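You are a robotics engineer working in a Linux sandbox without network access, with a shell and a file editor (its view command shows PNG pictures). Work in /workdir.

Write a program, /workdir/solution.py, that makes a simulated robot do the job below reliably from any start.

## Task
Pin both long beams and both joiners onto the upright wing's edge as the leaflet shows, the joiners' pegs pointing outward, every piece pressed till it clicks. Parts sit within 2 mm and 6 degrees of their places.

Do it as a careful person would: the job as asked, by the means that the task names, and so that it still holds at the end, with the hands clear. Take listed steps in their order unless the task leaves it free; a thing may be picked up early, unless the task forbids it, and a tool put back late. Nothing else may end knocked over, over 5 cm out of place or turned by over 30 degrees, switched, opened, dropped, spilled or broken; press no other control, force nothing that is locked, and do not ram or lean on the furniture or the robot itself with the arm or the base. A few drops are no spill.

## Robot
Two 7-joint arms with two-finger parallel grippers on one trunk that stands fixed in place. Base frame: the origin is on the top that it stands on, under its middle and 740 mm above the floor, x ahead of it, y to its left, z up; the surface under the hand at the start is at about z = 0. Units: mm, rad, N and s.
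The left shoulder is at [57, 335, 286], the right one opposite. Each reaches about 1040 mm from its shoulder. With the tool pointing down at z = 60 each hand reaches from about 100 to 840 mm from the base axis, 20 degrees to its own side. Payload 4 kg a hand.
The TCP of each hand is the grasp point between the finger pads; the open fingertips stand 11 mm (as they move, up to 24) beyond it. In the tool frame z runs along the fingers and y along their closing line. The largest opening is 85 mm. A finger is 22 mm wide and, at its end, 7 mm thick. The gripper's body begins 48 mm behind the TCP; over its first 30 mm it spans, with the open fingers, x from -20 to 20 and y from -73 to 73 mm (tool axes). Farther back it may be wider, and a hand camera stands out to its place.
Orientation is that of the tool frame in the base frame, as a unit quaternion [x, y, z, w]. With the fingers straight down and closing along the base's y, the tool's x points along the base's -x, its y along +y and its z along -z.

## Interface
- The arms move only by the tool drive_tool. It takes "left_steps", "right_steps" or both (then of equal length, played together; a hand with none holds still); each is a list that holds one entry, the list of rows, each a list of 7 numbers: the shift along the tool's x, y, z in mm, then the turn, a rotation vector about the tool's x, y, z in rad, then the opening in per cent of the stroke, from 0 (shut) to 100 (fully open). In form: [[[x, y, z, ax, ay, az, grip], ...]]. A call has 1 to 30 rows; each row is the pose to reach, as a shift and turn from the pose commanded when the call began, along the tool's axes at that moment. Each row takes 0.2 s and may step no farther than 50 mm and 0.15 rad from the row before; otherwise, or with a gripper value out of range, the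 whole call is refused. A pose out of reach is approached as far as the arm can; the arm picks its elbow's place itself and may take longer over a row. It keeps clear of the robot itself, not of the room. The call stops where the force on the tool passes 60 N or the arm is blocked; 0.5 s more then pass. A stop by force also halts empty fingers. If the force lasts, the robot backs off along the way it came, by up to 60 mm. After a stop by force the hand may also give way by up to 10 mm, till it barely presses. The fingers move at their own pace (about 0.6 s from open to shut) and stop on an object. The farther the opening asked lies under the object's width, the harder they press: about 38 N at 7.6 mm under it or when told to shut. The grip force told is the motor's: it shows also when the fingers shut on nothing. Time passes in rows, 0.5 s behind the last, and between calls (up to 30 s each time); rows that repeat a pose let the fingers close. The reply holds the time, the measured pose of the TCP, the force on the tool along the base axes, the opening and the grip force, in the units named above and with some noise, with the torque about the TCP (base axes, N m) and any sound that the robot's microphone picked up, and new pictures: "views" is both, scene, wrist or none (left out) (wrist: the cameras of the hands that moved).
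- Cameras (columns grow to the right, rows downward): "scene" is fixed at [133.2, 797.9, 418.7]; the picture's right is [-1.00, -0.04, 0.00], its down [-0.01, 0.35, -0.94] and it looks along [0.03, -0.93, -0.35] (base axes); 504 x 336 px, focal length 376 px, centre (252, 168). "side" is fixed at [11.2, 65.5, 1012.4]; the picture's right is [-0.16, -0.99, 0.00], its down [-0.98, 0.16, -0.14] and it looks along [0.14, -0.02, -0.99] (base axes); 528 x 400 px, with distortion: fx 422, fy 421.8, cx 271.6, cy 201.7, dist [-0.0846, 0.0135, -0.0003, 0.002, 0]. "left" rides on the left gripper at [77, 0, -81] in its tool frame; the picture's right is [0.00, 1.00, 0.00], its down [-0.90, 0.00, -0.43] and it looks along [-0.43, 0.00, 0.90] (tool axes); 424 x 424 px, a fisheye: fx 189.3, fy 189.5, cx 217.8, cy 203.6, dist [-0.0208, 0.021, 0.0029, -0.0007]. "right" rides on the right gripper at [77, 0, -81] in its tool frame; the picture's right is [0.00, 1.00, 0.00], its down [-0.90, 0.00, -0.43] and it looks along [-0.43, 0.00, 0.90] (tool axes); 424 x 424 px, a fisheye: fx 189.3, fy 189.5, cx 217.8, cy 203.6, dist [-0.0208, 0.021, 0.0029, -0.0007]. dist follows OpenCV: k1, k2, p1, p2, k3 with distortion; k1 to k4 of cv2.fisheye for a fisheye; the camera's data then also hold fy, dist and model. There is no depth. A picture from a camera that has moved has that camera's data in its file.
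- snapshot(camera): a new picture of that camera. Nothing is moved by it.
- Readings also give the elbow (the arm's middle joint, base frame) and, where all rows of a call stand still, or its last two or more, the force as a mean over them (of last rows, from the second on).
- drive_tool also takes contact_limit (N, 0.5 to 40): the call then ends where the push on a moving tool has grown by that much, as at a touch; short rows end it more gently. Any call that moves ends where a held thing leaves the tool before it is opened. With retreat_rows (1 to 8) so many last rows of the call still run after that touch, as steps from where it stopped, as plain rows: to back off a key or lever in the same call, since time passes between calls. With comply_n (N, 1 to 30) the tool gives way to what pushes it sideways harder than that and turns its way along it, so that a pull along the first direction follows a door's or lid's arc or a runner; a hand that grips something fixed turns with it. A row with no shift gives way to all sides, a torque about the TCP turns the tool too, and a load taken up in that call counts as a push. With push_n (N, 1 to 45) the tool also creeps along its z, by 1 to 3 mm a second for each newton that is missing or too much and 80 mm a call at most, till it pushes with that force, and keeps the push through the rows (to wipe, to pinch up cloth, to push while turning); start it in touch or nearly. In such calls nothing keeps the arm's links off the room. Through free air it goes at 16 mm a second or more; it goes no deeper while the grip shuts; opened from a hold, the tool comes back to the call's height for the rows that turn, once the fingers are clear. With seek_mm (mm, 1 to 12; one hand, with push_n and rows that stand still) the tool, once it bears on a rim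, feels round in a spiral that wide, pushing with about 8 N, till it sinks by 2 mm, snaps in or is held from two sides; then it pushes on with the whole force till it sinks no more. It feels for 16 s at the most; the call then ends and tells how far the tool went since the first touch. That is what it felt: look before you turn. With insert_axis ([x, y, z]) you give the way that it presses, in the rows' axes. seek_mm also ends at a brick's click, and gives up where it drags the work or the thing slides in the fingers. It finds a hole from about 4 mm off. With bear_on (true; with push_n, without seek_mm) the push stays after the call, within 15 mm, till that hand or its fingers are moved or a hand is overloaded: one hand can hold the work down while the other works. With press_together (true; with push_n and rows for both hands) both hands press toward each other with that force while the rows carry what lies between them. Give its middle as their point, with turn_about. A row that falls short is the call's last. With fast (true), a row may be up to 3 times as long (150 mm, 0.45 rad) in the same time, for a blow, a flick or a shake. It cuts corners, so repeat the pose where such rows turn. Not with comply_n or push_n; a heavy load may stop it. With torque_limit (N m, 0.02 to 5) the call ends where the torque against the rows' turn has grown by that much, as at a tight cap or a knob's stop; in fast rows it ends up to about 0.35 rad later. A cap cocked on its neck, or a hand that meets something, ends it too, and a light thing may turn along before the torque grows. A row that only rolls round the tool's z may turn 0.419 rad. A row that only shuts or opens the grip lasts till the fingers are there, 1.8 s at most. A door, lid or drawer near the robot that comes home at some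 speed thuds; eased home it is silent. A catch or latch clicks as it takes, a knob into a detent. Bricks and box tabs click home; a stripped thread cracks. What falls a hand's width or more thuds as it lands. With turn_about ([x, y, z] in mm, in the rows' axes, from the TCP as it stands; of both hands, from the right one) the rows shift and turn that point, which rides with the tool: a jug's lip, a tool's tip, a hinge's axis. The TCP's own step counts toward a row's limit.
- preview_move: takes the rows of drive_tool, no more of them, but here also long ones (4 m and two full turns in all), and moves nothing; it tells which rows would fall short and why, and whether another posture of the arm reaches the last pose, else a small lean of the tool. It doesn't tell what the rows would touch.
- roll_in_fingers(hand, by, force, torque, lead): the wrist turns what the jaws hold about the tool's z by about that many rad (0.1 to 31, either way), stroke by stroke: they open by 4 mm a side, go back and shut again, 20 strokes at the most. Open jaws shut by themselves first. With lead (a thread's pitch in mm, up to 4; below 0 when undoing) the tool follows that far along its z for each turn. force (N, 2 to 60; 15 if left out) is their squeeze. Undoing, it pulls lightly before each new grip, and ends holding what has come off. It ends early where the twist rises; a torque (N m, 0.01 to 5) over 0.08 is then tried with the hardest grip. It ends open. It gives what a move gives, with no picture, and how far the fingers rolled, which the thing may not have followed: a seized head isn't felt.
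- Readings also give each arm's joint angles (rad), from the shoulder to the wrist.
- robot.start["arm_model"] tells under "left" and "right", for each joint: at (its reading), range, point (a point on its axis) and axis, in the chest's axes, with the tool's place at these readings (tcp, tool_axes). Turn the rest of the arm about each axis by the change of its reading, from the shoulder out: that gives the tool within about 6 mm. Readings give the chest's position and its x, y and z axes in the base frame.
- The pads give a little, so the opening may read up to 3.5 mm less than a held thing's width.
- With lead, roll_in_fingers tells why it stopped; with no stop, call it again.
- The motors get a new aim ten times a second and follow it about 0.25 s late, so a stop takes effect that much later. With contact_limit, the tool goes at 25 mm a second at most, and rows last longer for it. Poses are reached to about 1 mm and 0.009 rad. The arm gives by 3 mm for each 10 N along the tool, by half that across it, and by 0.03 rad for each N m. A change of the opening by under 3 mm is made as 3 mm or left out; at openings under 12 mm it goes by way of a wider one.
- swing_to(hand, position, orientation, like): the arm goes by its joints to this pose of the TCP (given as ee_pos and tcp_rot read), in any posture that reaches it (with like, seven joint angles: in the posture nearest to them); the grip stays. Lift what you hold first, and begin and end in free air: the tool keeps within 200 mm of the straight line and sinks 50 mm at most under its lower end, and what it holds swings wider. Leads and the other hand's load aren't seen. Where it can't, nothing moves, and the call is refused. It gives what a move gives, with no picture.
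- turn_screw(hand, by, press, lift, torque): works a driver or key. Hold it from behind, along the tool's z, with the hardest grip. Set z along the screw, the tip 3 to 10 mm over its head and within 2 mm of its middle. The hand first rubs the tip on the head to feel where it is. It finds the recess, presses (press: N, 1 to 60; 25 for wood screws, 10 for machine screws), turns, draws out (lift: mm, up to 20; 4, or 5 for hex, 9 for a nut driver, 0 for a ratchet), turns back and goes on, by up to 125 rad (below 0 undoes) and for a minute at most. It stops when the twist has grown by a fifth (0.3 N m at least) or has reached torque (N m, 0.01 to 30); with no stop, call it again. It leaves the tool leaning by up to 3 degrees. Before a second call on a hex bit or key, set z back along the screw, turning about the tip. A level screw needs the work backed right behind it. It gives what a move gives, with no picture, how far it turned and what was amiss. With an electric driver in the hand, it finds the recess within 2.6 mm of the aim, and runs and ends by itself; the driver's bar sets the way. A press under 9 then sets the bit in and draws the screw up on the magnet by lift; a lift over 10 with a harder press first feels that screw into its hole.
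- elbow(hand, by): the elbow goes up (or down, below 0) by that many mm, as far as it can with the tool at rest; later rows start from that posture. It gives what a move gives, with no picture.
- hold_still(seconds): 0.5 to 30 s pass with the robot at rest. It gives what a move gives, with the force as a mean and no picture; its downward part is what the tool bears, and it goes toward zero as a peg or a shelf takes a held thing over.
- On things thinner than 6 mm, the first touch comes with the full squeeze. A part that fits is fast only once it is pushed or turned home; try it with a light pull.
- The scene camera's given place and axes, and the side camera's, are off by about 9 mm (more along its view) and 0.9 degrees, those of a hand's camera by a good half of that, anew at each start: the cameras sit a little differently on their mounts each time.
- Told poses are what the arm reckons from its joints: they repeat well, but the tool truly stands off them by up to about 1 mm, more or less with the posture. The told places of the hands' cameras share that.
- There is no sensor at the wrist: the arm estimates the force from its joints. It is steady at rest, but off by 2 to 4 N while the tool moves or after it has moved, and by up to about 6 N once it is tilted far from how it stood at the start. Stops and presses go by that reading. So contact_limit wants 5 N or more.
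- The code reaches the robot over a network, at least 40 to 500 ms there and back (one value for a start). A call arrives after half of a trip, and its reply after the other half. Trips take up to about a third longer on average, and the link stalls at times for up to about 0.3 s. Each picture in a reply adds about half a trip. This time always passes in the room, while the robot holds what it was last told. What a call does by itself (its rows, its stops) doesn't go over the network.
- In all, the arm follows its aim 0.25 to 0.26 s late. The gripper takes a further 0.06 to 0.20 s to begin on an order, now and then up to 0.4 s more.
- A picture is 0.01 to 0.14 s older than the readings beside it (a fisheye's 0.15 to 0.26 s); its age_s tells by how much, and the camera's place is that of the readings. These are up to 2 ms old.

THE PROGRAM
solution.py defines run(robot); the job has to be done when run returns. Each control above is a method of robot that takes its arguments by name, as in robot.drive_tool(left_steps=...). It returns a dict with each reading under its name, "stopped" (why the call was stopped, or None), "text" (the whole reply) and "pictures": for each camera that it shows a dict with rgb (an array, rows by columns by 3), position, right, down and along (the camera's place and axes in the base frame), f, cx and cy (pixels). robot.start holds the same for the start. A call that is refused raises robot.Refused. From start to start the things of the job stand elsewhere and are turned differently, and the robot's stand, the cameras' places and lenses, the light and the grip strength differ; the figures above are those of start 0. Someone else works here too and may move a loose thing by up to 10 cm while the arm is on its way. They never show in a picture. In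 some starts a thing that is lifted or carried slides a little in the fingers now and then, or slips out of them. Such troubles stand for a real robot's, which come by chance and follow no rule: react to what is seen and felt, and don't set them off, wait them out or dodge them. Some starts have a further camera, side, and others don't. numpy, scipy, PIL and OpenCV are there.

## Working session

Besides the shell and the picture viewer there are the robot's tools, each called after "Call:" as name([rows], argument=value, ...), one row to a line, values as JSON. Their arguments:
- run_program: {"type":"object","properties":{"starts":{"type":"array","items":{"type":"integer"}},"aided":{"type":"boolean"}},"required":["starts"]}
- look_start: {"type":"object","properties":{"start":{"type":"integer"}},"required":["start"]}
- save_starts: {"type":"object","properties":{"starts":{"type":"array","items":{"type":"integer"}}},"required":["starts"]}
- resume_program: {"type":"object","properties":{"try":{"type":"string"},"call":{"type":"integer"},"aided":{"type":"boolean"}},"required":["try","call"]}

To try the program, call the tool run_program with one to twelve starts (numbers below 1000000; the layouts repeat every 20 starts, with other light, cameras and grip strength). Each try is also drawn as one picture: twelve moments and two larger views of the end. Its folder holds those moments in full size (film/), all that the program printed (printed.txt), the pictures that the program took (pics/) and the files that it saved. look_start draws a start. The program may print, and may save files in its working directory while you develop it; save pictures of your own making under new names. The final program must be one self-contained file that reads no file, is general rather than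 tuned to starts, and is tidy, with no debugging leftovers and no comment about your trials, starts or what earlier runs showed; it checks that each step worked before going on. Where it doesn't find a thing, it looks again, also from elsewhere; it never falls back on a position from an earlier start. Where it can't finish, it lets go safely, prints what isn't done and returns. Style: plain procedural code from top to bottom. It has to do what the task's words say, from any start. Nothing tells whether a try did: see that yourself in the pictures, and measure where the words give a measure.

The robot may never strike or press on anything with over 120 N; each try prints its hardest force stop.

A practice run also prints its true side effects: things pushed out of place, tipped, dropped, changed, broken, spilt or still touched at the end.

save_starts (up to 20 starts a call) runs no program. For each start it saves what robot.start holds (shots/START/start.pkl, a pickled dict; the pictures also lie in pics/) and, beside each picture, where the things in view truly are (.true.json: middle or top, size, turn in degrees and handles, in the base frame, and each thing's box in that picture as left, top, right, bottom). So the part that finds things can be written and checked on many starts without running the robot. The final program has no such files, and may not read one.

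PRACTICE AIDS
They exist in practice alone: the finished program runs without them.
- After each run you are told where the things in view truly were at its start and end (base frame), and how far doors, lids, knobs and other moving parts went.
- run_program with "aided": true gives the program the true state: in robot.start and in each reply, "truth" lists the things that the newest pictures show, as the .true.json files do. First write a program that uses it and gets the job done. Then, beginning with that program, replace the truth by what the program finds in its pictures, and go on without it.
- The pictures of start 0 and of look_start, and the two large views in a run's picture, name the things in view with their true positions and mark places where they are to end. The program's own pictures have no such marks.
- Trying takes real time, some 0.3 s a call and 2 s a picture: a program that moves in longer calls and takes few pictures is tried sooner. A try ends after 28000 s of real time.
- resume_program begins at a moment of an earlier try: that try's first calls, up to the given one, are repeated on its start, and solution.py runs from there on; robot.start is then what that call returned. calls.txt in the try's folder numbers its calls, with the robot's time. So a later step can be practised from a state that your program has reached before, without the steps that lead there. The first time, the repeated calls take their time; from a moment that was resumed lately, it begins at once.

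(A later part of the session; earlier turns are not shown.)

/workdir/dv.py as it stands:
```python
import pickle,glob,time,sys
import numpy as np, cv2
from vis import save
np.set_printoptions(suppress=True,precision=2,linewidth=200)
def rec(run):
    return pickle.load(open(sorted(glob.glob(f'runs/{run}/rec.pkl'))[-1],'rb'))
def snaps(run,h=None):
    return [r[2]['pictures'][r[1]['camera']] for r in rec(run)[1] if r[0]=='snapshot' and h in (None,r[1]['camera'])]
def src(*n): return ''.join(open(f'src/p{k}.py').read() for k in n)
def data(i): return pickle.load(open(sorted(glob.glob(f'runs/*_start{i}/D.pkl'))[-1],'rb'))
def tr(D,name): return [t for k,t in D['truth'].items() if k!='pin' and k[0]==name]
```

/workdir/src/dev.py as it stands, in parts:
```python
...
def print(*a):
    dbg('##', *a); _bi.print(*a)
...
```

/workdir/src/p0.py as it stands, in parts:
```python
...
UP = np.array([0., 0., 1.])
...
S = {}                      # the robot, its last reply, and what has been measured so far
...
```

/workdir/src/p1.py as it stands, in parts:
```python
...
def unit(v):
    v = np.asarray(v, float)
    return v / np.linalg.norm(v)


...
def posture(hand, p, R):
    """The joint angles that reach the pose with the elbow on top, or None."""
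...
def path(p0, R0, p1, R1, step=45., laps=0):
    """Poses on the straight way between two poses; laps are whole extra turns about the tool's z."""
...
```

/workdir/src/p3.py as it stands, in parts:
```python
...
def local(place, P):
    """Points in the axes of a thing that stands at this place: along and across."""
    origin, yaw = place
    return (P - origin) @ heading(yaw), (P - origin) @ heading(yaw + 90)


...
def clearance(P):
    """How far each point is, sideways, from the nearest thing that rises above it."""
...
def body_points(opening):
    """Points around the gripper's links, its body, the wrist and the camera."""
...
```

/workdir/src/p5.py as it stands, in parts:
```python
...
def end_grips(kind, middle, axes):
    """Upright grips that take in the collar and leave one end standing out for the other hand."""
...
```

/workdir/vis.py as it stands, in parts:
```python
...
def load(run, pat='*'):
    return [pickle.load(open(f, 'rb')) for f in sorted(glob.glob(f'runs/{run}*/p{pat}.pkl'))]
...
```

```bash
cd /workdir && cat ex17.py src/dev.py lg.sh tmp/v.py mkck.py
```

```text
def run(robot):
    begin(robot); S['pics'] = []
    for k in HANDS: move(k, pose(k)[0] * [1, 1, 0] + [0, 0, 400])
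    swing('right', PARK); swing('left', READY + [0, 0, 0, 0, 0, 0, 1.5])
    find_wing(calibrate('left'))
    call('right'); calibrate('right')
    try:
        for step in ((set_pin, 'long', 0), (set_pin, 'long', 17), (set_pin, 'short', 6), (set_pin, 'short', 11), (set_beam, 0, 4),
                     (set_joiner, 17, 0, 0), (set_pin, 'short', 3), (set_pin, 'short', 14), (set_beam, 3, 10), (set_joiner, 0, 1, 180)):
            ck('===== %s %s' % (step[0].__name__, step[1:]))
            step[0](*step[1:])
        print('done')
    except Trouble as e:
        print('trouble', e)
    finally:
        import pickle; pickle.dump((S['pics'], S.get('collars')), open('V.pkl', 'wb'))


import pickle as _pk, builtins as _bi, traceback as _tb
def dbg(*a):
    with open('log.txt', 'a') as f: _bi.print(*a, file=f)
def print(*a):
    dbg('##', *a); _bi.print(*a)
class _Proxy:
    def __init__(s, r): s._r = r; s.start = r.start; s.Refused = r.Refused; s.rec = []; s.n = 0
    def __getattr__(s, name):
        def call(**kw):
            try: rep = getattr(s._r, name)(**kw)
            except s._r.Refused as e:
                s.rec.append((name, kw, str(e))); dbg(len(s.rec), name, 'REFUSED', str(e)[:200]); raise
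            s.rec.append((name, kw, rep))
            if name == 'snapshot':
                dbg(len(s.rec), 'snap', kw['camera'])
                for h in HANDS:
                    p, R = pose(h)
                    for t in rep.get('truth', []):
                        d = R.T @ (t['centre'] - p)
                        if holds(h) and np.linalg.norm(d - [0, 0, TIP]) < (40 if 'beam' in t['name'] else 20) and t['size'][0] < 125:
                            dbg('held', h[0], t['name'], d.round(1), t['yaw'], t['tilt'])
                return rep
            if name == 'preview_move': return rep
            h = kw.get('hand') or ('left' if 'left_steps' in kw else 'right')
            tx = [l for l in rep['text'].split('\n') if not l.startswith(('left_', 'right_', 'chest', 'time', 'left joints', 'right joints'))]
            rows = kw.get(h + '_steps', [[]])[0]
            opt = {k: v for k, v in kw.items() if k in ('push_n', 'seek_mm', 'contact_limit', 'comply_n')}
            dbg(len(s.rec), name[:2] + h[0].upper(), '%.0f' % rep['time'], len(rows), rep[h + '_ee_pos'], 'F', rep[h + '_wrist_force'], 'w', rep[h + '_gripper_width'],
                'q', np.round(rep[h + '_joint angles'], 1).tolist() if len(rows) > 6 or name != 'drive_tool' else '', opt or '', '|'.join(t[:140] for t in tx))
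            return rep
        return call
_run = run
def run(robot):
    p = _Proxy(robot)
    try: _run(p)
    except Exception:
        dbg(_tb.format_exc()); raise
    finally: _pk.dump((dict(robot.start), p.rec), open('rec.pkl', 'wb'))
def ck(name):
    r = S['robot']; n = len(r.rec) + S.get('n0', 0)
    _pk.dump(({k: v for k, v in S.items() if k not in ('robot', 'pics', 'collars', 'views')}, n), open('ck_%d.pkl' % n, 'wb'))
    dbg('CK', name, n)
def restore(robot, run, n):
    d, n = _pk.load(open('/workdir/runs/%s/ck_%d.pkl' % (run, n), 'rb'))
    S.clear(); S.update(d); S.update(robot=robot, n0=n, pics=[])
def truth(name='', above=60):
    return [(t['name'], t['centre'], t['yaw'], t['tilt']) for t in S.get('truth', []) if name in t['name'] and t['centre'][2] > above and 'leaflet' not in t['name']]
#!/bin/bash
# notes of a run, each with the number of the call before it
awk '/^[0-9]+ (dr|sw|ho|el|snap)/{n=$1; if ($0 ~ /short by|REFUSED|stopped by|blocked|heard|left the/) {l=$0; sub(/ F \[.*\] w/," w",l); sub(/q \[[^]]*\]/,"",l); print substr(l,1,170)}; next}{print n": "$0}' runs/$1/log.txt | sed "s/np.float64//g; s/  */ /g; s/\.0\b//g; s/'long pin', /L/g; s/'short pin', /S/g; s/'long beam', /B/g; s/'joiner', /J/g; s/, /,/g"
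import sys; sys.path.insert(0,'.')
from dv import *
run=sys.argv[1]; ns=[int(a) for a in sys.argv[2:]]
r=rec(run)[1]
ims=[]
for n in ns:
    while r[n-1][0]!='snapshot': n-=1
    im=r[n-1][2]['pictures'][r[n-1][1]['camera']]['rgb']
    im=cv2.resize(im,None,fx=1.5,fy=1.5,interpolation=cv2.INTER_CUBIC); cv2.putText(im,str(n),(5,20),0,0.7,(255,255,0),2); ims.append(im)
while len(ims)%2 and len(ims)>1: ims.append(ims[0]*0)
im=np.vstack([np.hstack(ims[i:i+2]) for i in range(0,len(ims),2)])
cv2.imwrite('tmp/a.png',im[...,::-1])
import sys,os,pickle
run,N=sys.argv[1],int(sys.argv[2])   # N counts this run's own calls
start,rec=pickle.load(open(f'runs/{run}/rec.pkl','rb'))
class Stop(BaseException): pass
class R:
    class Refused(Exception): pass
    def __init__(s): s.start=start; s.i=0
    def __getattr__(s,name):
        def call(**kw):
            if s.i>=N: raise Stop
            n,k,rep=rec[s.i]; s.i+=1
            assert n==name,(n,name,s.i)
            if isinstance(rep,str): raise s.Refused(rep)
            return rep
        return call
code=open(f'runs/{run}/solution.py').read()
os.makedirs('tmp/rp',exist_ok=True); os.chdir('tmp/rp')
g={}; exec(code,g); g['ck']=lambda n:None
try: g['_run'](R())
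except Stop: pass
S=g['S']; N+=S.get('n0',0); print('global',N)
pickle.dump(({k: v for k, v in S.items() if k not in ('robot', 'pics', 'collars', 'views')}, N), open(f'/workdir/runs/{run}/ck_{N}.pkl','wb'))
print(S['place'])
```

View /workdir/start0/pics/000_side.png

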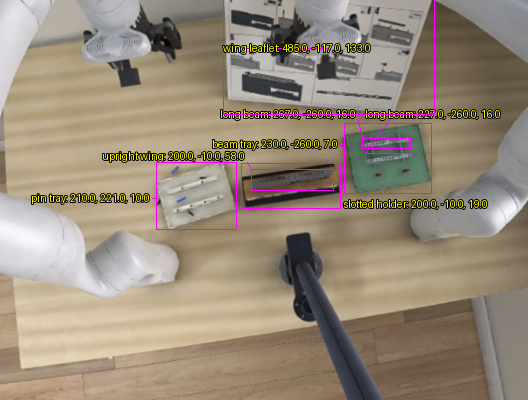

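```bash
cd /workdir && ls runs | tail -20; cat dv.py; cat tmp/feas.py; cat tmp/elb.py
```

```text
029_start0
029_start1
029_start2
029_start3
030_start0
030_start1
030_start3
030_start4
031_start0
031_start1
031_start3
031_start4
032_start1
032_start3
032_start4
032_start5
032_start6
032_start7
032_start8
032_start9
import pickle,glob,time,sys
import numpy as np, cv2
from vis import save
np.set_printoptions(suppress=True,precision=2,linewidth=200)
def rec(run):
    return pickle.load(open(sorted(glob.glob(f'runs/{run}/rec.pkl'))[-1],'rb'))
def snaps(run,h=None):
    return [r[2]['pictures'][r[1]['camera']] for r in rec(run)[1] if r[0]=='snapshot' and h in (None,r[1]['camera'])]
def src(*n): return ''.join(open(f'src/p{k}.py').read() for k in n)
def data(i): return pickle.load(open(sorted(glob.glob(f'runs/*_start{i}/D.pkl'))[-1],'rb'))
def tr(D,name): return [t for k,t in D['truth'].items() if k!='pin' and k[0]==name]
import sys; sys.path.insert(0,'.')
from dv import *
import vis
exec(src(0,1,2,3,4,5,6))
def dbg(*a): LAST[:]=a
LAST=[]
for i in range(20):
    st=pickle.load(open(f'shots/{i}/start.pkl','rb'))
    class R_: start=st
    begin(R_)
    T=vis.things(i)
    try:
        D=data(i); T=T+[t for k,t in D['truth'].items() if k!='pin']
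    except Exception as e: pass
    g=lambda n:[t for t in T if t['name']==n][0]
    w=g('upright wing'); S['place']['wing']=(np.array([*w['centre'][:2],102.])-4.5*heading(w['yaw']),w['yaw'])
    w=g('pin tray'); S['place']['pin tray']=(np.array([*w['centre'][:2],19.]),w['yaw'])
    w=g('wing leaflet'); S['place']['leaflet']=(np.array([*w['centre'][:2],8.])-96*heading(w['yaw']+90),w['yaw'])
    pins=[]
    for t in T:
        if t['name'].endswith(' pin') and all(np.linalg.norm(np.array(t['centre'])-u['centre'])>4 for u in pins): pins.append(t)
    print(i,'wing',S['place']['wing'][0][:2],len(pins),end=' | ')
    for t in pins:
        kind=t['name'].split()[0]; m=np.array(t['centre'],float); ax=heading(t['yaw']+90)
        LAST[:]=['none']
        gr=next(loose_grips('right',kind,m,ax,[]),None)
        r=float(LAST[0].split()[2]) if gr else 99
        if r>0.4:
            s=LAST[0]; LAST[:]=['none']; next(loose_grips('left',kind,m,ax,[]),None)
            print('\n    ',kind,m,'R:',s,'L:',LAST[0],end='')
    print()
import sys,glob; sys.path.insert(0,'.')
from dv import *
for f in sorted(glob.glob('runs/03[12]_start*')):
    st,r=rec(f[5:]); o=[]
    for h in ('left','right'):
        z=np.array([x[2][h+'_elbow'][2] if isinstance(x[2],dict) and h+'_elbow' in x[2] else 999 for x in r])
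        q2=np.array([x[2][h+'_joint angles'][2] if isinstance(x[2],dict) and h+'_elbow' in x[2] else 0 for x in r])
        o.append('%s min z %.0f at %d, n<350: %d, max|q3| %.1f'%(h,z.min(),z.argmin()+1,(z<350).sum(),abs(q2).max()))
    print(f[5:],o)
print(np.array(st['arm_model']['right']['range']))
```

```bash
cd /workdir && ./lg.sh 032_start1 | awk -F: '$1>=370 && $1<=520' | cut -c1-200
```

```text
370: pin short [232.8 171.6 7.5] [0.92 0.36 0.12] 0.96 [([233,172,8],-130,84)]
370: grip risk 0.12 side -159 pitch 20 open 12 [232.8 171.6 32. ]
375: touch True [-0.1 0.2 -0.5]
378: width 6.5
394: pin short [ 338.3 -135.4 2.2] [-0.98 0.13 -0.17] 0.95 [([338,-136,3],159,84)]
394: grip risk 0.09 side 172 pitch 20 open 12 [ 338.3 -135.4 27. ]
399: touch True [ 0.3 -0.3 -0.4]
402: width 5.9
417: pin short [ 369. -225.7 2.8] [-0.97 0.21 -0.08] 0.95 [([369,-226,3],-125,84)]
417: grip risk 0.09 side 168 pitch 20 open 12 [ 369. -225.7 27. ]
422: touch True [ 0.3 -0. -0.4]
425: width 6.5
440: pin short [ 383.6 -286.3 2. ] [-0.98 0.18 0.02] 0.95 [([383,-287,3],100,84)]
440: grip risk 0.09 side 170 pitch 20 open 12 [ 383.6 -286.3 27. ]
445: touch True [ 0.3 0.4 -0.4]
448: width 6.5
463: pin short [ 395.5 -351.5 2. ] [-0.72 0.69 0.03] 0.93 [([395,-352,3],91,84)]
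463: grip risk 0.09 side 136 pitch 20 open 12 [ 395.5 -351.5 27. ]
468: touch True [ 0. 0.2 -0.3]
471: width 6.5
486: pin short [ 396.4 -410.7 2.7] [-0.73 0.68 0.02] 0.93 [([396,-411,3],69,84)]
486: grip risk 0.00 side 137 pitch 0 open 12 [ 403. -416.8 24.7]
491: touch True [-0. 0.7 -0.3]
494: width 5.9
500: held r short pin [ 9.7 0.3 21.5] -45 123
504: meet True [-0.5 0. 2.9]
506: both 4.9 5.9
512: held l short pin [-1.1 0.2 24.8] -48 126
515: held l short pin [-0.9 -0.2 25.2] -48 126
515: in hand [-0.1 1.4] 0.79 [ 9. -0.4] 0 0.97 4.9
519 swing_to REFUSED it found no way there; nothing moved
```

```bash
cd /workdir && cat shots/0/pics/*side*.true.json 2>/dev/null | head -c 3000; ls shots/0 shots/0/pics; cat vis.py | head -40
```

```text
{"time_s": 0.0, "things": [{"name": "long pin", "centre": [204.0, 258.0, 8.0], "size": [6.0, 6.0, 24.0], "yaw": -167.0, "tilt": 93, "foot_top_z": [3.0, 13.0]}, {"name": "long pin", "centre": [282.0, 265.0, 3.0], "size": [6.0, 6.0, 24.0], "yaw": 53.0, "tilt": 93, "foot_top_z": [-2.0, 7.0]}, {"name": "short pin", "centre": [167.0, 239.0, 8.0], "size": [6.0, 6.0, 16.0], "yaw": 142.0, "tilt": 84, "foot_top_z": [3.0, 13.0]}, {"name": "short pin", "centre": [208.0, 314.0, 3.0], "size": [6.0, 6.0, 16.0], "yaw": -134.0, "tilt": 96, "foot_top_z": [-2.0, 9.0]}, {"name": "long beam", "centre": [227.0, -260.0, 16.0], "size": [119.0, 7.0, 8.0], "yaw": -90.0, "tilt": 0, "foot_top_z": [12.0, 20.0], "box": [365, 153, 413, 163]}, {"name": "long beam", "centre": [267.0, -260.0, 16.0], "size": [119.0, 7.0, 8.0], "yaw": -90.0, "tilt": 0, "foot_top_z": [12.0, 20.0], "box": [362, 138, 410, 148]}, {"name": "joiner", "centre": [190.0, -226.0, 16.0], "size": [16.0, 7.0, 8.0], "yaw": -90.0, "tilt": 0, "foot_top_z": [12.0, 20.0]}, {"name": "joiner", "centre": [190.0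, -296.0, 16.0], "size": [16.0, 7.0, 8.0], "yaw": -90.0, "tilt": 0, "foot_top_z": [12.0, 20.0]}, {"name": "wing leaflet", "centre": [485.0, -117.0, 133.0], "size": [420.0, 193.0, 265.0], "yaw": -104.0, "tilt": 0, "foot_top_z": [0.0, 265.0], "box": [223, -12, 434, 114]}, {"name": "upright wing", "centre": [200.0, -10.0, 58.0], "size": [183.0, 8.0, 88.0], "yaw": -90.0, "tilt": 0, "foot_top_z": [14.0, 102.0], "box": [251, 169, 333, 190]}, {"name": "slotted holder", "centre": [200.0, -10.0, 19.0], "size": [232.0, 76.0, 38.0], "yaw": -90.0, "tilt": 0, "foot_top_z": [0.0, 38.0], "box": [241, 163, 340, 208]}, {"name": "pin tray", "centre": [210.0, 221.0, 10.0], "size": [170.0, 120.0, 19.0], "yaw": -81.0, "tilt": 0, "foot_top_z": [0.0, 19.0], "box": [156, 162, 236, 229]}, {"name": "beam tray", "centre": [230.0, -260.0, 7.0], "size": [190.0, 150.0, 14.0], "yaw": -90.0, "tilt": 0, "foot_top_z": [0.0, 14.0], "box": [344, 123, 431, 193]}]}shots/0:
pics
start.pkl

shots/0/pics:
000_left.json
000_left.png
000_left.true.json
000_right.json
000_right.png
000_right.true.json
000_scene.json
000_scene.png
000_scene.true.json
000_side.json
000_side.png
000_side.true.json
import numpy as np, cv2, pickle, glob
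def project(pic, P):
    P = np.asarray(P, float)
    d = P - pic['position']
    x, y, z = d @ pic['right'], d @ pic['down'], d @ pic['along']
    fy = pic.get('fy', pic['f'])
    if pic.get('model') == 'fisheye':
        r = np.hypot(x, y) + 1e-9; t = np.arctan2(r, z); k = pic['dist']; t2 = t * t
        s = t * (1 + t2 * (k[0] + t2 * (k[1] + t2 * (k[2] + t2 * k[3])))) / r
        return np.stack([pic['cx'] + pic['f'] * x * s, pic['cy'] + fy * y * s], -1)
    x, y = x / z, y / z
    if 'dist' in pic:
        k1, k2, p1, p2, k3 = pic['dist']; r2 = x * x + y * y; s = 1 + r2 * (k1 + r2 * (k2 + r2 * k3))
        x, y = x * s + 2 * p1 * x * y + p2 * (r2 + 2 * x * x), y * s + p1 * (r2 + 2 * y * y) + 2 * p2 * x * y
    return np.stack([pic['cx'] + pic['f'] * x, pic['cy'] + fy * y], -1)
def rect(pic, o, u, v, ur, vr, res):
    a = np.arange(ur[0], ur[1], res); b = np.arange(vr[0], vr[1], res)
    P = np.asarray(o, float) + a[None, :, None] * np.asarray(u, float) + b[:, None, None] * np.asarray(v, float)
    q = project(pic, P).astype(np.float32)
    return cv2.remap(pic['rgb'], q[..., 0], q[..., 1], cv2.INTER_CUBIC)
def load(run, pat='*'):
    return [pickle.load(open(f, 'rb')) for f in sorted(glob.glob(f'runs/{run}*/p{pat}.pkl'))]
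def save(name, ims, cols=3, sc=1):
    if isinstance(ims, np.ndarray): ims = [ims]; cols = 1
    ims = [i if i.ndim == 3 else np.dstack([i] * 3) for i in ims]
    ims = [cv2.resize(np.clip(i, 0, 255).astype(np.uint8), None, fx=sc, fy=sc, interpolation=cv2.INTER_CUBIC) for i in ims]
    h = max(i.shape[0] for i in ims); w = max(i.shape[1] for i in ims)
    cols = min(cols, len(ims))
    while len(ims) % cols: ims.append(np.zeros((h, w, 3), np.uint8))
    ims = [cv2.copyMakeBorder(i, 0, h - i.shape[0], 0, w - i.shape[1], 0) for i in ims]
    cv2.imwrite(name, np.vstack([np.hstack(ims[k:k + cols]) for k in range(0, len(ims), cols)])[:, :, ::-1])
import json
def survey(i, pat='*'):
    return load('00[678]_start%d/../00[678]_start%d' % (i, i), pat) if False else [pickle.load(open(f, 'rb')) for f in sorted(glob.glob(f'runs/00[678]_start{i}/p{pat}.pkl'))]
def things(i):
    T = {}
    for p in survey(i):
        for t in p['state']['truth']: T[(t['name'], tuple(t['centre']))] = t
    return list(T.values())
def thing(i, name): return [t for t in things(i) if t['name'] == name]
```

```bash
cd /workdir && ls runs/032_start1/ | head -40; cat > tmp/d1.py <<'E'
import sys; sys.path.insert(0,'.')
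from dv import *
exec(src(0,1,2,3,4,5,6))
def dbg(*a): print(*a)
f=sorted(glob.glob('runs/032_start1/ck_*.pkl'),key=lambda s:int(s.split('_')[-1][:-4]))[3]
d,n=pickle.load(open(f,'rb')); S.update(d); print(n,S['place'])
for m,ax in (([338,-136,2.8],[-0.98,0.13,0]),([369,-226,2.8],[-0.97,0.21,0]),([383,-286,2.8],[-0.98,0.18,0]),([395,-351,2.8],[-0.72,0.69,0])):
    m=np.array(m); ax=unit(ax)
    for risk,p,R,o in end_grips('short',m,[ax,-ax]):
        print(m,round(risk,2),clearance(p+body_points(o)@R.T-6*UP).min(),[posture('right',p+UP*z,R) is not None for z in (0,50)])
E
python tmp/d1.py
```

```text
V.pkl
calls.txt
ck_166.pkl
ck_277.pkl
ck_350.pkl
ck_545.pkl
ck_626.pkl
ck_665.pkl
ck_67.pkl
ck_733.pkl
ck_804.pkl
ck_849.pkl
film
film.png
log.txt
pics
printed.txt
rec.pkl
solution.py
350 {'leaflet': (array([397.,   0.,   8.]), np.float64(-73.5)), 'wing': (array([199.17,  -5.5 , 102.  ]), np.float64(-90.0)), 'pin tray': (array([223.4 , 235.32,  19.  ]), np.float64(-90.0))}
[ 338.  -136.     2.8] 0.0 44.22736037333672 [False, True]
[ 338.  -136.     2.8] 0.0 37.62696742105832 [False, True]
[ 369.  -226.     2.8] 0.0 53.27897607020072 [False, True]
[ 369.  -226.     2.8] 0.0 35.63165660512006 [False, True]
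[ 383.  -286.     2.8] 0.0 56.81821837713761 [False, True]
[ 383.  -286.     2.8] 0.0 66.96869167701504 [False, True]
[ 395.  -351.     2.8] 0.0 85.39995376121828 [False, True]
[ 395.  -351.     2.8] 0.0 86.49735712072786 [False, True]
```

```bash
cd /workdir && sed -i "s/ax,\[\]),None)/ax,[],30),None)/g" tmp/feas.py && python - <<'E'
s=open('tmp/feas.py').read()
s=s.replace("print('\\n    ',kind,m,","print('\\n    ',kind,m,np.round(local(S['place']['pin tray'],m),1),(t['yaw']+90-S['place']['pin tray'][1])%180,t['tilt'],")
open('tmp/feas.py','w').write(s)
E
time python tmp/feas.py
```

```text
0 wing [200.   -5.5] 6 | 
     short [167. 239.   8.] [-24.5 -39.7] 133.0 84 R: grip risk 0.41 side -171 pitch 0 open 20 L: none
     short [208. 314.   3.] [-92.2  12.6] 37.0 96 R: grip risk 1.46 side 99 pitch 0 open 19 L: grip risk 10.73 side -44 pitch -40 open 12
     short [250. 198.   8.] [29.  35.9] 143.0 96 R: grip risk 0.72 side -171 pitch 0 open 22 L: none
1 wing [200.   -5.5] 6 | 
     long [266. 277.   8.] [-47.  46.] 49.0 93 R: grip risk 0.76 side 0 pitch 0 open 25 L: grip risk 10.87 side 29 pitch -40 open 30
2 wing [200.  -55.5] 6 | 
     long [268. 208.   8.] [-28.  48.] 30.0 93 R: grip risk 0.54 side 0 pitch 0 open 29 L: grip risk 4.62 side 0 pitch -20 open 29
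     short [254. 249.   8.] [-69.  34.] 103.0 96 R: grip risk 1.08 side 90 pitch 20 open 23 L: grip risk 1.08 side 90 pitch 20 open 23
3 wing [250.  -55.5] 6 | 
     short [206. 228.   3.] [-48. -64.] 143.0 96 R: grip risk 5.25 side 0 pitch 0 open 22 L: grip risk 8.58 side 0 pitch -20 open 22
     short [223. 108.   8.] [ 72. -47.] 68.0 96 R: grip risk 3.29 side -12 pitch 40 open 14 L: grip risk 3.32 side 158 pitch 40 open 12
4 wing [250.   94.5] 6 | 
     long [310. 265.   8.] [58.4 51.1] 10.0 93 R: grip risk 0.56 side -3 pitch 0 open 30 L: grip risk 0.74 side -3 pitch -20 open 30
     long [225. 359.   8.] [-31.  -38.7] 133.0 93 R: grip risk 1.39 side -3 pitch 0 open 26 L: grip risk 27.25 side -3 pitch -20 open 26
     short [240. 255.   8.] [ 72.1 -18.3] 173.0 84 R: grip risk 1.70 side 87 pitch 0 open 13 L: none
5 wing [200.  -55.5] 6 | 
6 wing [250.   44.5] 6 | 
     short [219. 257.   8.] [ 23. -51.] 32.0 84 R: grip risk 0.80 side 0 pitch 0 open 22 L: grip risk 1.89 side 2 pitch -20 open 22
     short [219. 342.   8.] [-62. -51.] 164.0 96 R: grip risk 0.48 side 180 pitch 0 open 23 L: grip risk 0.75 side -6 pitch -40 open 23
7 wing [200.   44.5] 6 | 
     long [260. 276.   8.] [-3.7 40.9] 109.0 93 R: grip risk 0.72 side -172 pitch 0 open 15 L: grip risk 22.90 side 8 pitch -20 open 15
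     short [152. 361.   3.] [-86.8 -68.5] 113.0 96 R: grip risk 1.78 side -28 pitch -20 open 21 L: grip risk 0.94 side 12 pitch -40 open 14
8 wing [250.   44.5] 6 | 
     long [318. 343.  10.] [-53.4  50.9] 47.0 103 R: grip risk 0.48 side 55 pitch 20 open 30 L: grip risk 0.60 side -125 pitch 20 open 30
9 wing [250.  -55.5] 6 | 
     short [245.  89.   3.] [ 91. -25.] 133.0 84 R: grip risk 1.78 side 90 pitch 0 open 21 L: none
     short [273. 241.   8.] [-61.   3.] 138.0 84 R: grip risk 0.45 side -42 pitch -40 open 22 L: grip risk 0.45 side -42 pitch -40 open 22
10 wing [200.   44.5] 6 | 
11 wing [ 200.  -105.5] 6 | 
12 wing [250.  -55.5] 6 | 
     long [312. 132.   8.] [48. 42.] 120.0 93 R: grip risk 0.68 side 0 pitch 0 open 22 L: grip risk 14.53 side 20 pitch 20 open 15
13 wing [250.  -55.5] 6 | 
     short [301. 262.   8.] [-74.4  23.1] 168.0 84 R: grip risk 0.43 side 81 pitch 20 open 14 L: grip risk 0.34 side 81 pitch 40 open 14
14 wing [250.  -55.5] 7 | 
     short [236. 176.   8.] [  4. -34.] 157.0 84 R: grip risk 0.68 side 180 pitch 0 open 23 L: grip risk 21.33 side 180 pitch 20 open 23
     short [240.  90.   3.] [ 90. -30.] 59.0 84 R: grip risk 1.56 side 90 pitch 0 open 22 L: none
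15 wing [250.   44.5] 6 | 
     short [321. 343.   8.] [-70.3  46. ] 25.0 96 R: grip risk 2.15 side 110 pitch 40 open 12 L: grip risk 2.15 side 110 pitch 40 open 12
     short [290. 207.   8.] [67.9 27. ] 146.0 84 R: grip risk 0.54 side -79 pitch 0 open 21 L: grip risk 2.05 side 101 pitch 20 open 21
16 wing [200.   -5.5] 6 | 
     short [257. 231.   8.] [-1. 37.] 35.0 84 R: grip risk 0.48 side 0 pitch 0 open 22 L: none
17 wing [250.   -5.5] 6 | 
     short [232. 293.   8.] [-63. -38.] 22.0 84 R: grip risk 0.93 side -58 pitch -20 open 14 L: grip risk 0.93 side -58 pitch -20 open 14
18 wing [ 200.  -105.5] 6 | 
     long [179.  97.   8.] [ 65.6 -42.3] 55.0 93 R: grip risk 2.58 side -132 pitch 40 open 30 L: grip risk 3.98 side -142 pitch 20 open 30
     long [190. 210.   8.] [-47.9 -45.2] 130.0 93 R: grip risk 0.66 side -7 pitch 0 open 25 L: grip risk 5.14 side -27 pitch -20 open 29
19 wing [250.  -55.5] 6 | 
     short [204. 252.   3.] [-72. -66.] 155.0 96 R: grip risk 0.53 side 0 pitch 0 open 23 L: grip risk 1.37 side -5 pitch -20 open 23
     short [256. 114.   8.] [ 66. -14.] 146.0 84 R: grip risk 0.78 side 126 pitch -20 open 23 L: grip risk 1.51 side -44 pitch -40 open 23
real	1m48.391s
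user	1m39.981s
sys	0m1.122s
```

```bash
cd /workdir && for r in 032_start3 032_start4 032_start7 032_start8; do echo == $r; ./lg.sh $r | grep -E "pin (long|short)|roll|grip risk|width|tray|=====|trouble" | cut -c1-150 | awk '/roll/{c=8; for(i=3;i>0;i--) print b[i]} {b[3]=b[2];b[2]=b[1];b[1]=$0} c>0{print;c--}' | head -40; done
```

```text
== 032_start3
168: CK ===== set_pin ('long',17) 168
186: pin long [247.7 108.4 8.5] [ 0.97 0.24 -0.09] 0.97 [([248,109,8],-73,93)]
186: grip risk 1.56 side 90 pitch 0 open 0 [247.7 104.4 34.7]
191: roll [0. 1. 0.] [ 0. 0. -1.4]
197: tray (array([269.7237658 ,194.49303122,19. ]),(-92.2)) 0.8199942
208: pin long [244.4 123.5 8.2] [-0.97 -0.23 0.05] 0.97 [([244,123,8],-67,93)]
208: grip risk 9.71 side 93 pitch 0 open 30 [242.4 131.4 29.7]
216: width 30.7
219: tray (array([269.4237658 ,194.49303122,19. ]),(-92)) 0.8838912
228: pin long [244.7 123.7 8.4] [ 0.97 0.23 -0.07] 0.97 [([244,123,8],-67,93)]
228: grip risk 1.65 side 90 pitch 0 open 0 [244.7 119.7 34.7]
219: tray (array([269.4237658 ,194.49303122,19. ]),(-92)) 0.8838912
228: pin long [244.7 123.7 8.4] [ 0.97 0.23 -0.07] 0.97 [([244,123,8],-67,93)]
228: grip risk 1.65 side 90 pitch 0 open 0 [244.7 119.7 34.7]
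233: roll [0. 1. 0.] [ 0. 0. -1.6]
239: tray (array([269.53792252,208.4594844 ,19. ]),(-93.6)) 0.8485369
248: pin long [254.2 131. -62.6] [-0.05 -0.25 0.97] -0.01 []
257: pin long [242. 141.4 8.2] [ 0.98 0.1 -0.14] 0.96 [([242,141,8],91,93)]
257: grip risk 6.37 side 66 pitch -20 open 29 [243.6 145. 32. ]
265: width 23.1
280: pin long [137.6 169.2 2.8] [ 0.99 -0.01 -0.15] 0.97 [([137,170,3],86,93)]
280: grip risk 0.00 side -1 pitch 0 open 12 [127.6 169.3 24.7]
736: CK ===== set_pin ('short',14) 736
752: pin short [219.1 136.8 8.1] [ 0.96 0.02 -0.27] 0.9 [([220,138,8],-69,96)]
752: grip risk 0.72 side -15 pitch 0 open 0 [214.3 138.1 34.7]
757: roll [ 0.97 -0.26 0. ] [ 0. 0. -0.9]
763: tray (array([278.93792252,208.8594844 ,19. ]),(-88.89999999999999)) 0.84291637
772: pin short [230. 145.1 -54.3] [ 0.19 0.16 -0.97] 0 []
781: pin short [233.7 132. 9. ] [ 1. 0.02 -0.03] 0.86 [([235,133,8],-83,96)]
784: tray (array([278.73792252,209.1594844 ,19. ]),(-88.89999999999999)) 0.87206
793: pin short [233.6 131.9 10.4] [ 0.91 0.08 -0.4 ] 0.85 [([235,133,8],-83,96)]
793: grip risk 0.09 side 5 pitch 0 open 12 [228.7 131.4 33.7]
800: odd width 0
805: tray (array([278.73792252,208.9594844 ,19. ]),(-88.89999999999999)) 0.89052254
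814: pin short [234.5 134.9 8.5] [0.99 0.11 0.1 ] 0.93 [([235,135,8],-68,96)]
814: grip risk 0.64 side -15 pitch 0 open 0 [229.6 136.2 34.7]
819: roll [ 0.97 -0.26 0. ] [ 0. 0. -0.8]
825: tray (array([286.93792252,211.6594844 ,19. ]),(-84.69999999999999)) 0.86618894
834: pin short [234.4 145.4 4.8] [-0.07 0.97 0.22] 0.37 []
843: pin short [249.8 131. 9.2] [ 0.92 0.26 -0.28] 0.89 [([250,132,8],-77,96)]
== 032_start4
70: tray (array([261.99092985,325.75985833,19. ]),(-93)) 0.8674555
79: pin long [225.1 358.8 8. ] [ 0.76 0.64 -0.09] 0.98 [([225,359,8],-50,93)]
79: grip risk 1.43 side -0 pitch 0 open 0 [221.1 358.8 34.7]
84: roll [-1. 0. -0.] [ 0. 0. -0.7]
90: tray (array([260.49092985,324.05985833,19. ]),(-92.5)) 0.90591687
99: pin long [220.2 360. 8. ] [ 0.68 0.73 -0.08] 0.98 [([220,361,8],-40,93)]
99: grip risk 0.41 side -3 pitch 0 open 27 [219.2 360.1 29.7]
107: width 6.4
122: pin long [118.4 149.7 2.9] [ 0.99 -0.06 -0.16] 0.97 [([119,150,3],98,93)]
122: grip risk 0.00 side -3 pitch 0 open 12 [108.4 150.3 24.7]
128: grip risk 0.00 side -3 pitch 0 open 12 [108.4 150.3 24.7]
585: CK ===== set_pin ('short',3) 585
603: pin short [237.9 253. 8.9] [ 0.45 0.89 -0.11] 0.9 [([238,253,8],166,84)]
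603: grip risk 2.16 side 90 pitch 0 open 0 [237.9 249. 34.7]
608: roll [0. 1. 0.] [ 0. 0. -0.7]
614: tray (array([262.16340344,337.65420827,19. ]),(-93.8)) 0.8553187
627: pin short [243.1 252. -1.5] [ 1. -0.06 -0.07] 0.47 []
636: pin short [236.4 267.7 8.3] [0.51 0.86 0.1 ] 0.91 [([237,268,8],-15,96)]
636: grip risk 1.13 side 89 pitch 0 open 18 [234.9 269.7 29.7]
643: odd width 9.9
645: width 13.6
648: tray (array([262.86340344,337.65420827,19. ]),(-93.5)) 0.8966985
648: tray (array([262.86340344,337.65420827,19. ]),(-93.5)) 0.8966985
663: pin short [235.7 265.6 7.5] [ 0.02 1. -0.1 ] 0.94 [([235,266,8],-157,84)]
663: grip risk 2.61 side 105 pitch 0 open 0 [236.7 261.7 34.7]
668: roll [-0.26 0.97 0. ] [ 0. 0. -1.]
674: tray (array([263.72119233,350.48894718,19. ]),(-95.4)) 0.8910715
687: pin short [236. 269. -28.6] [ 0.03 -0.13 0.99] 0.54 []
696: pin short [245.5 263.3 3.5] [ 0.97 -0.12 0.19] 0.66 []
709: pin short [231.5 279.7 8.2] [ 0.12 0.99 -0.03] 0.95 [([232,280,8],-28,84)]
709: grip risk 2.61 side -120 pitch 0 open 0 [229.5 276.2 34.7]
709: grip risk 2.61 side 60 pitch 0 open 0 [229.5 276.2 34.7]
709: pin short [231.5 279.7 8.2] [ 0.12 0.99 -0.03] 0.95 [([232,280,8],-28,84)]
709: grip risk 2.61 side -120 pitch 0 open 0 [229.5 276.2 34.7]
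709: grip risk 2.61 side 60 pitch 0 open 0 [229.5 276.2 34.7]
714: roll [0.5 0.87 0. ] [ 0. 0. -0.9]
720: tray (array([269.42988371,362.96449651,19. ]),(-95.6)) 0.91176504
729: pin short [224.6 279.8 -2.2] [ 0.99 -0.05 -0.16] 0.48 []
738: pin short [239.3 292.4 8.6] [ 0.1 0.99 -0.12] 0.93 [([239,292,8],-162,84)]
738: grip risk 7.11 side -96 pitch 0 open 12 [239.4 293.4 29.7]
== 032_start7
91: tray (array([219.93318134,275.28022188,19. ]),(-90.1)) 0.89805436
100: pin long [264.1 320.5 8.4] [0.58 0.81 0.11] 0.97 [([264,321,8],-47,93)]
100: grip risk 0.64 side 90 pitch 0 open 0 [264.1 315.5 34.7]
105: roll [0. 1. 0.] [ 0. 0. -0.8]
111: tray (array([224.11979369,285.21086841,19. ]),(-89.2)) 0.80543756
120: pin long [265.3 333.4 7.4] [0.63 0.78 0.03] 0.97 [([265,334,8],145,93)]
120: grip risk 0.40 side 1 pitch 0 open 28 [266.3 333.4 29.7]
128: width 5.9
143: pin long [313.8 150.3 2.1] [1. 0.01 0.05] 0.97 [([314,150,3],93,93)]
143: grip risk 0.00 side 0 pitch 0 open 12 [303.8 150.3 24.7]
149: grip risk 0.00 side -180 pitch 0 open 12 [323.8 150.4 24.7]
211: tray (array([224.11979369,285.41086841,19. ]),(-89.2)) 0.8743908
220: pin long [264.7 289.1 8.6] [0.87 0.48 0.09] 0.96 [([265,289,8],114,93)]
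220: grip risk 1.83 side 0 pitch 0 open 0 [268.7 289.1 34.7]
225: roll [1. 0. 0.] [ 0. 0. -0.9]
231: tray (array([228.31979369,287.71086841,19. ]),(-88.5)) 0.8958228
240: pin long [270.6 289.6 8.1] [0.79 0.61 0.01] 0.99 [([271,290,8],127,93)]
240: grip risk 0.47 side 2 pitch 0 open 24 [270.6 289.6 29.7]
248: width 5.9
263: pin long [313.9 149.9 2.3] [1. 0.05 0.09] 0.98 [([314,150,3],91,93)]
263: grip risk 0.00 side 3 pitch 0 open 12 [303.9 149.4 24.7]
273: grip risk 0.00 side -177 pitch 0 open 12 [323.8 150.4 24.7]
== 032_start8
197: CK ===== set_pin ('long',17) 197
213: pin long [272.5 268.2 7.4] [ 1. 0.09 -0.01] 0.96 [([273,269,8],106,93)]
213: grip risk 1.20 side 90 pitch 0 open 0 [272.5 272.2 34.7]
218: roll [0. 1. 0.] [ 0. 0. -1.4]
224: tray (array([275.53935113,283.3390467 ,19. ]),(-81.8)) 0.9101227
233: pin long [272.5 272.4 8.7] [1. 0.03 0.02] 0.97 [([273,273,8],92,93)]
233: grip risk 0.76 side -172 pitch 0 open 13 [269.3 273.5 29.7]
241: width 6.1
256: pin long [123.2 154.2 1.8] [0.99 0.15 0.01] 0.97 [([123,154,3],98,93)]
256: grip risk 0.00 side 9 pitch 0 open 12 [113.3 152.7 24.7]
269: grip risk 0.00 side -171 pitch 0 open 12 [133.1 155.8 24.7]
```

```bash
cd /workdir && ./lg.sh 032_start3 | sed -n '/set_beam (0/,/set_pin/p' | cut -c1-170 | head -50; ./lg.sh 032_start3 | awk -F: '$1>=793 && $1<=805'
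```

```text
556: CK ===== set_beam (0,4) 556
559: rough [ 314.4 -308.5 20. ] -93 0.77
562: beam [ 314.5 -308.2 20. ] -93.2 0.76 [(B[315,-309,16],-93,0)]
569: width 7.5
574: held l long beam [24.2 -0.3 22.3] -90 1
577: held l long beam [24.1 0. 22.6] -90 1
580: held l long beam [24. -0.2 21.9] -90 1
583: held l long beam [24.3 -0.3 21.7] -90 1
583: edge [-0.1 -0.1 0. ] [249.2 -55.3 102. ] -89.9 0.67
583: in hand [ 23.7 -0.9 -21.8] 0 0.42 [array([24.3,-0.3,21.7])]
583: in hand [ 25.2 -0.9 -13.8] 0 0.34 [array([24.3,-0.3,21.7])]
583: in hand [ 24.4 -0.9 -17.8] 0 0.44 [array([24.3,-0.3,21.7])]
587: down (0,0) False 0.1 [ 0.5 -0.2 1.4] [0.7 1.8 2.8] 7.3
596 drL 970 2 [249.9,-19.6,127.9] w 7.3 q heard: snap
596: pushed -7.1 [ 0.8 -0.8 0.1] [-1.2 5.2 18.6] 7.3
599: CK ===== set_joiner (17,0,0) 599
604: rough [ 236.2 -337.1 20. ] -90 0.87
607: joiner [ 236.4 -336.9 20. ] -93.4 0.95 [(J[237,-341,16],-93,0)]
614: width 7.5
619: held l joiner [ 4.9 -0.1 22.1] -89 1
622: held l joiner [ 4.8 -0.2 22.1] -89 1
622: edge [-0.2 -0.1 0. ] [248.9 -55.4 110. ] -90.1 0.73
622: slid [ 1.6 -0.4 0. ] 0.34
622: in hand [array([ 4.8,-0.2,22.1])]
626: down (0,0) False 0.1 [-0. -0.5 1.4] [-2.2 1.5 2.8] 7.3
636 drL 1025 2 [250.2,-124,128] w 7.3 q heard: snap
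636: pushed -7.9 [ 1.4 -0.6 0.2] [-1.2 3.7 14.4] 7.3
639: CK ===== set_pin ('short',3) 639
793: pin short [233.6 131.9 10.4] [ 0.91 0.08 -0.4 ] 0.85 [([235,133,8],-83,96)]
793: grip risk 0.09 side 5 pitch 0 open 12 [228.7 131.4 33.7]
798: touch True [-0.2 -0.2 -0.5]
800: odd width 0
802: width 3.9
805: tray (array([278.73792252,208.9594844 ,19. ]),(-88.89999999999999)) 0.89052254
```

```bash
cd /workdir && python tmp/v.py 032_start3 559 562 583 607
```

```text
(no output)
```

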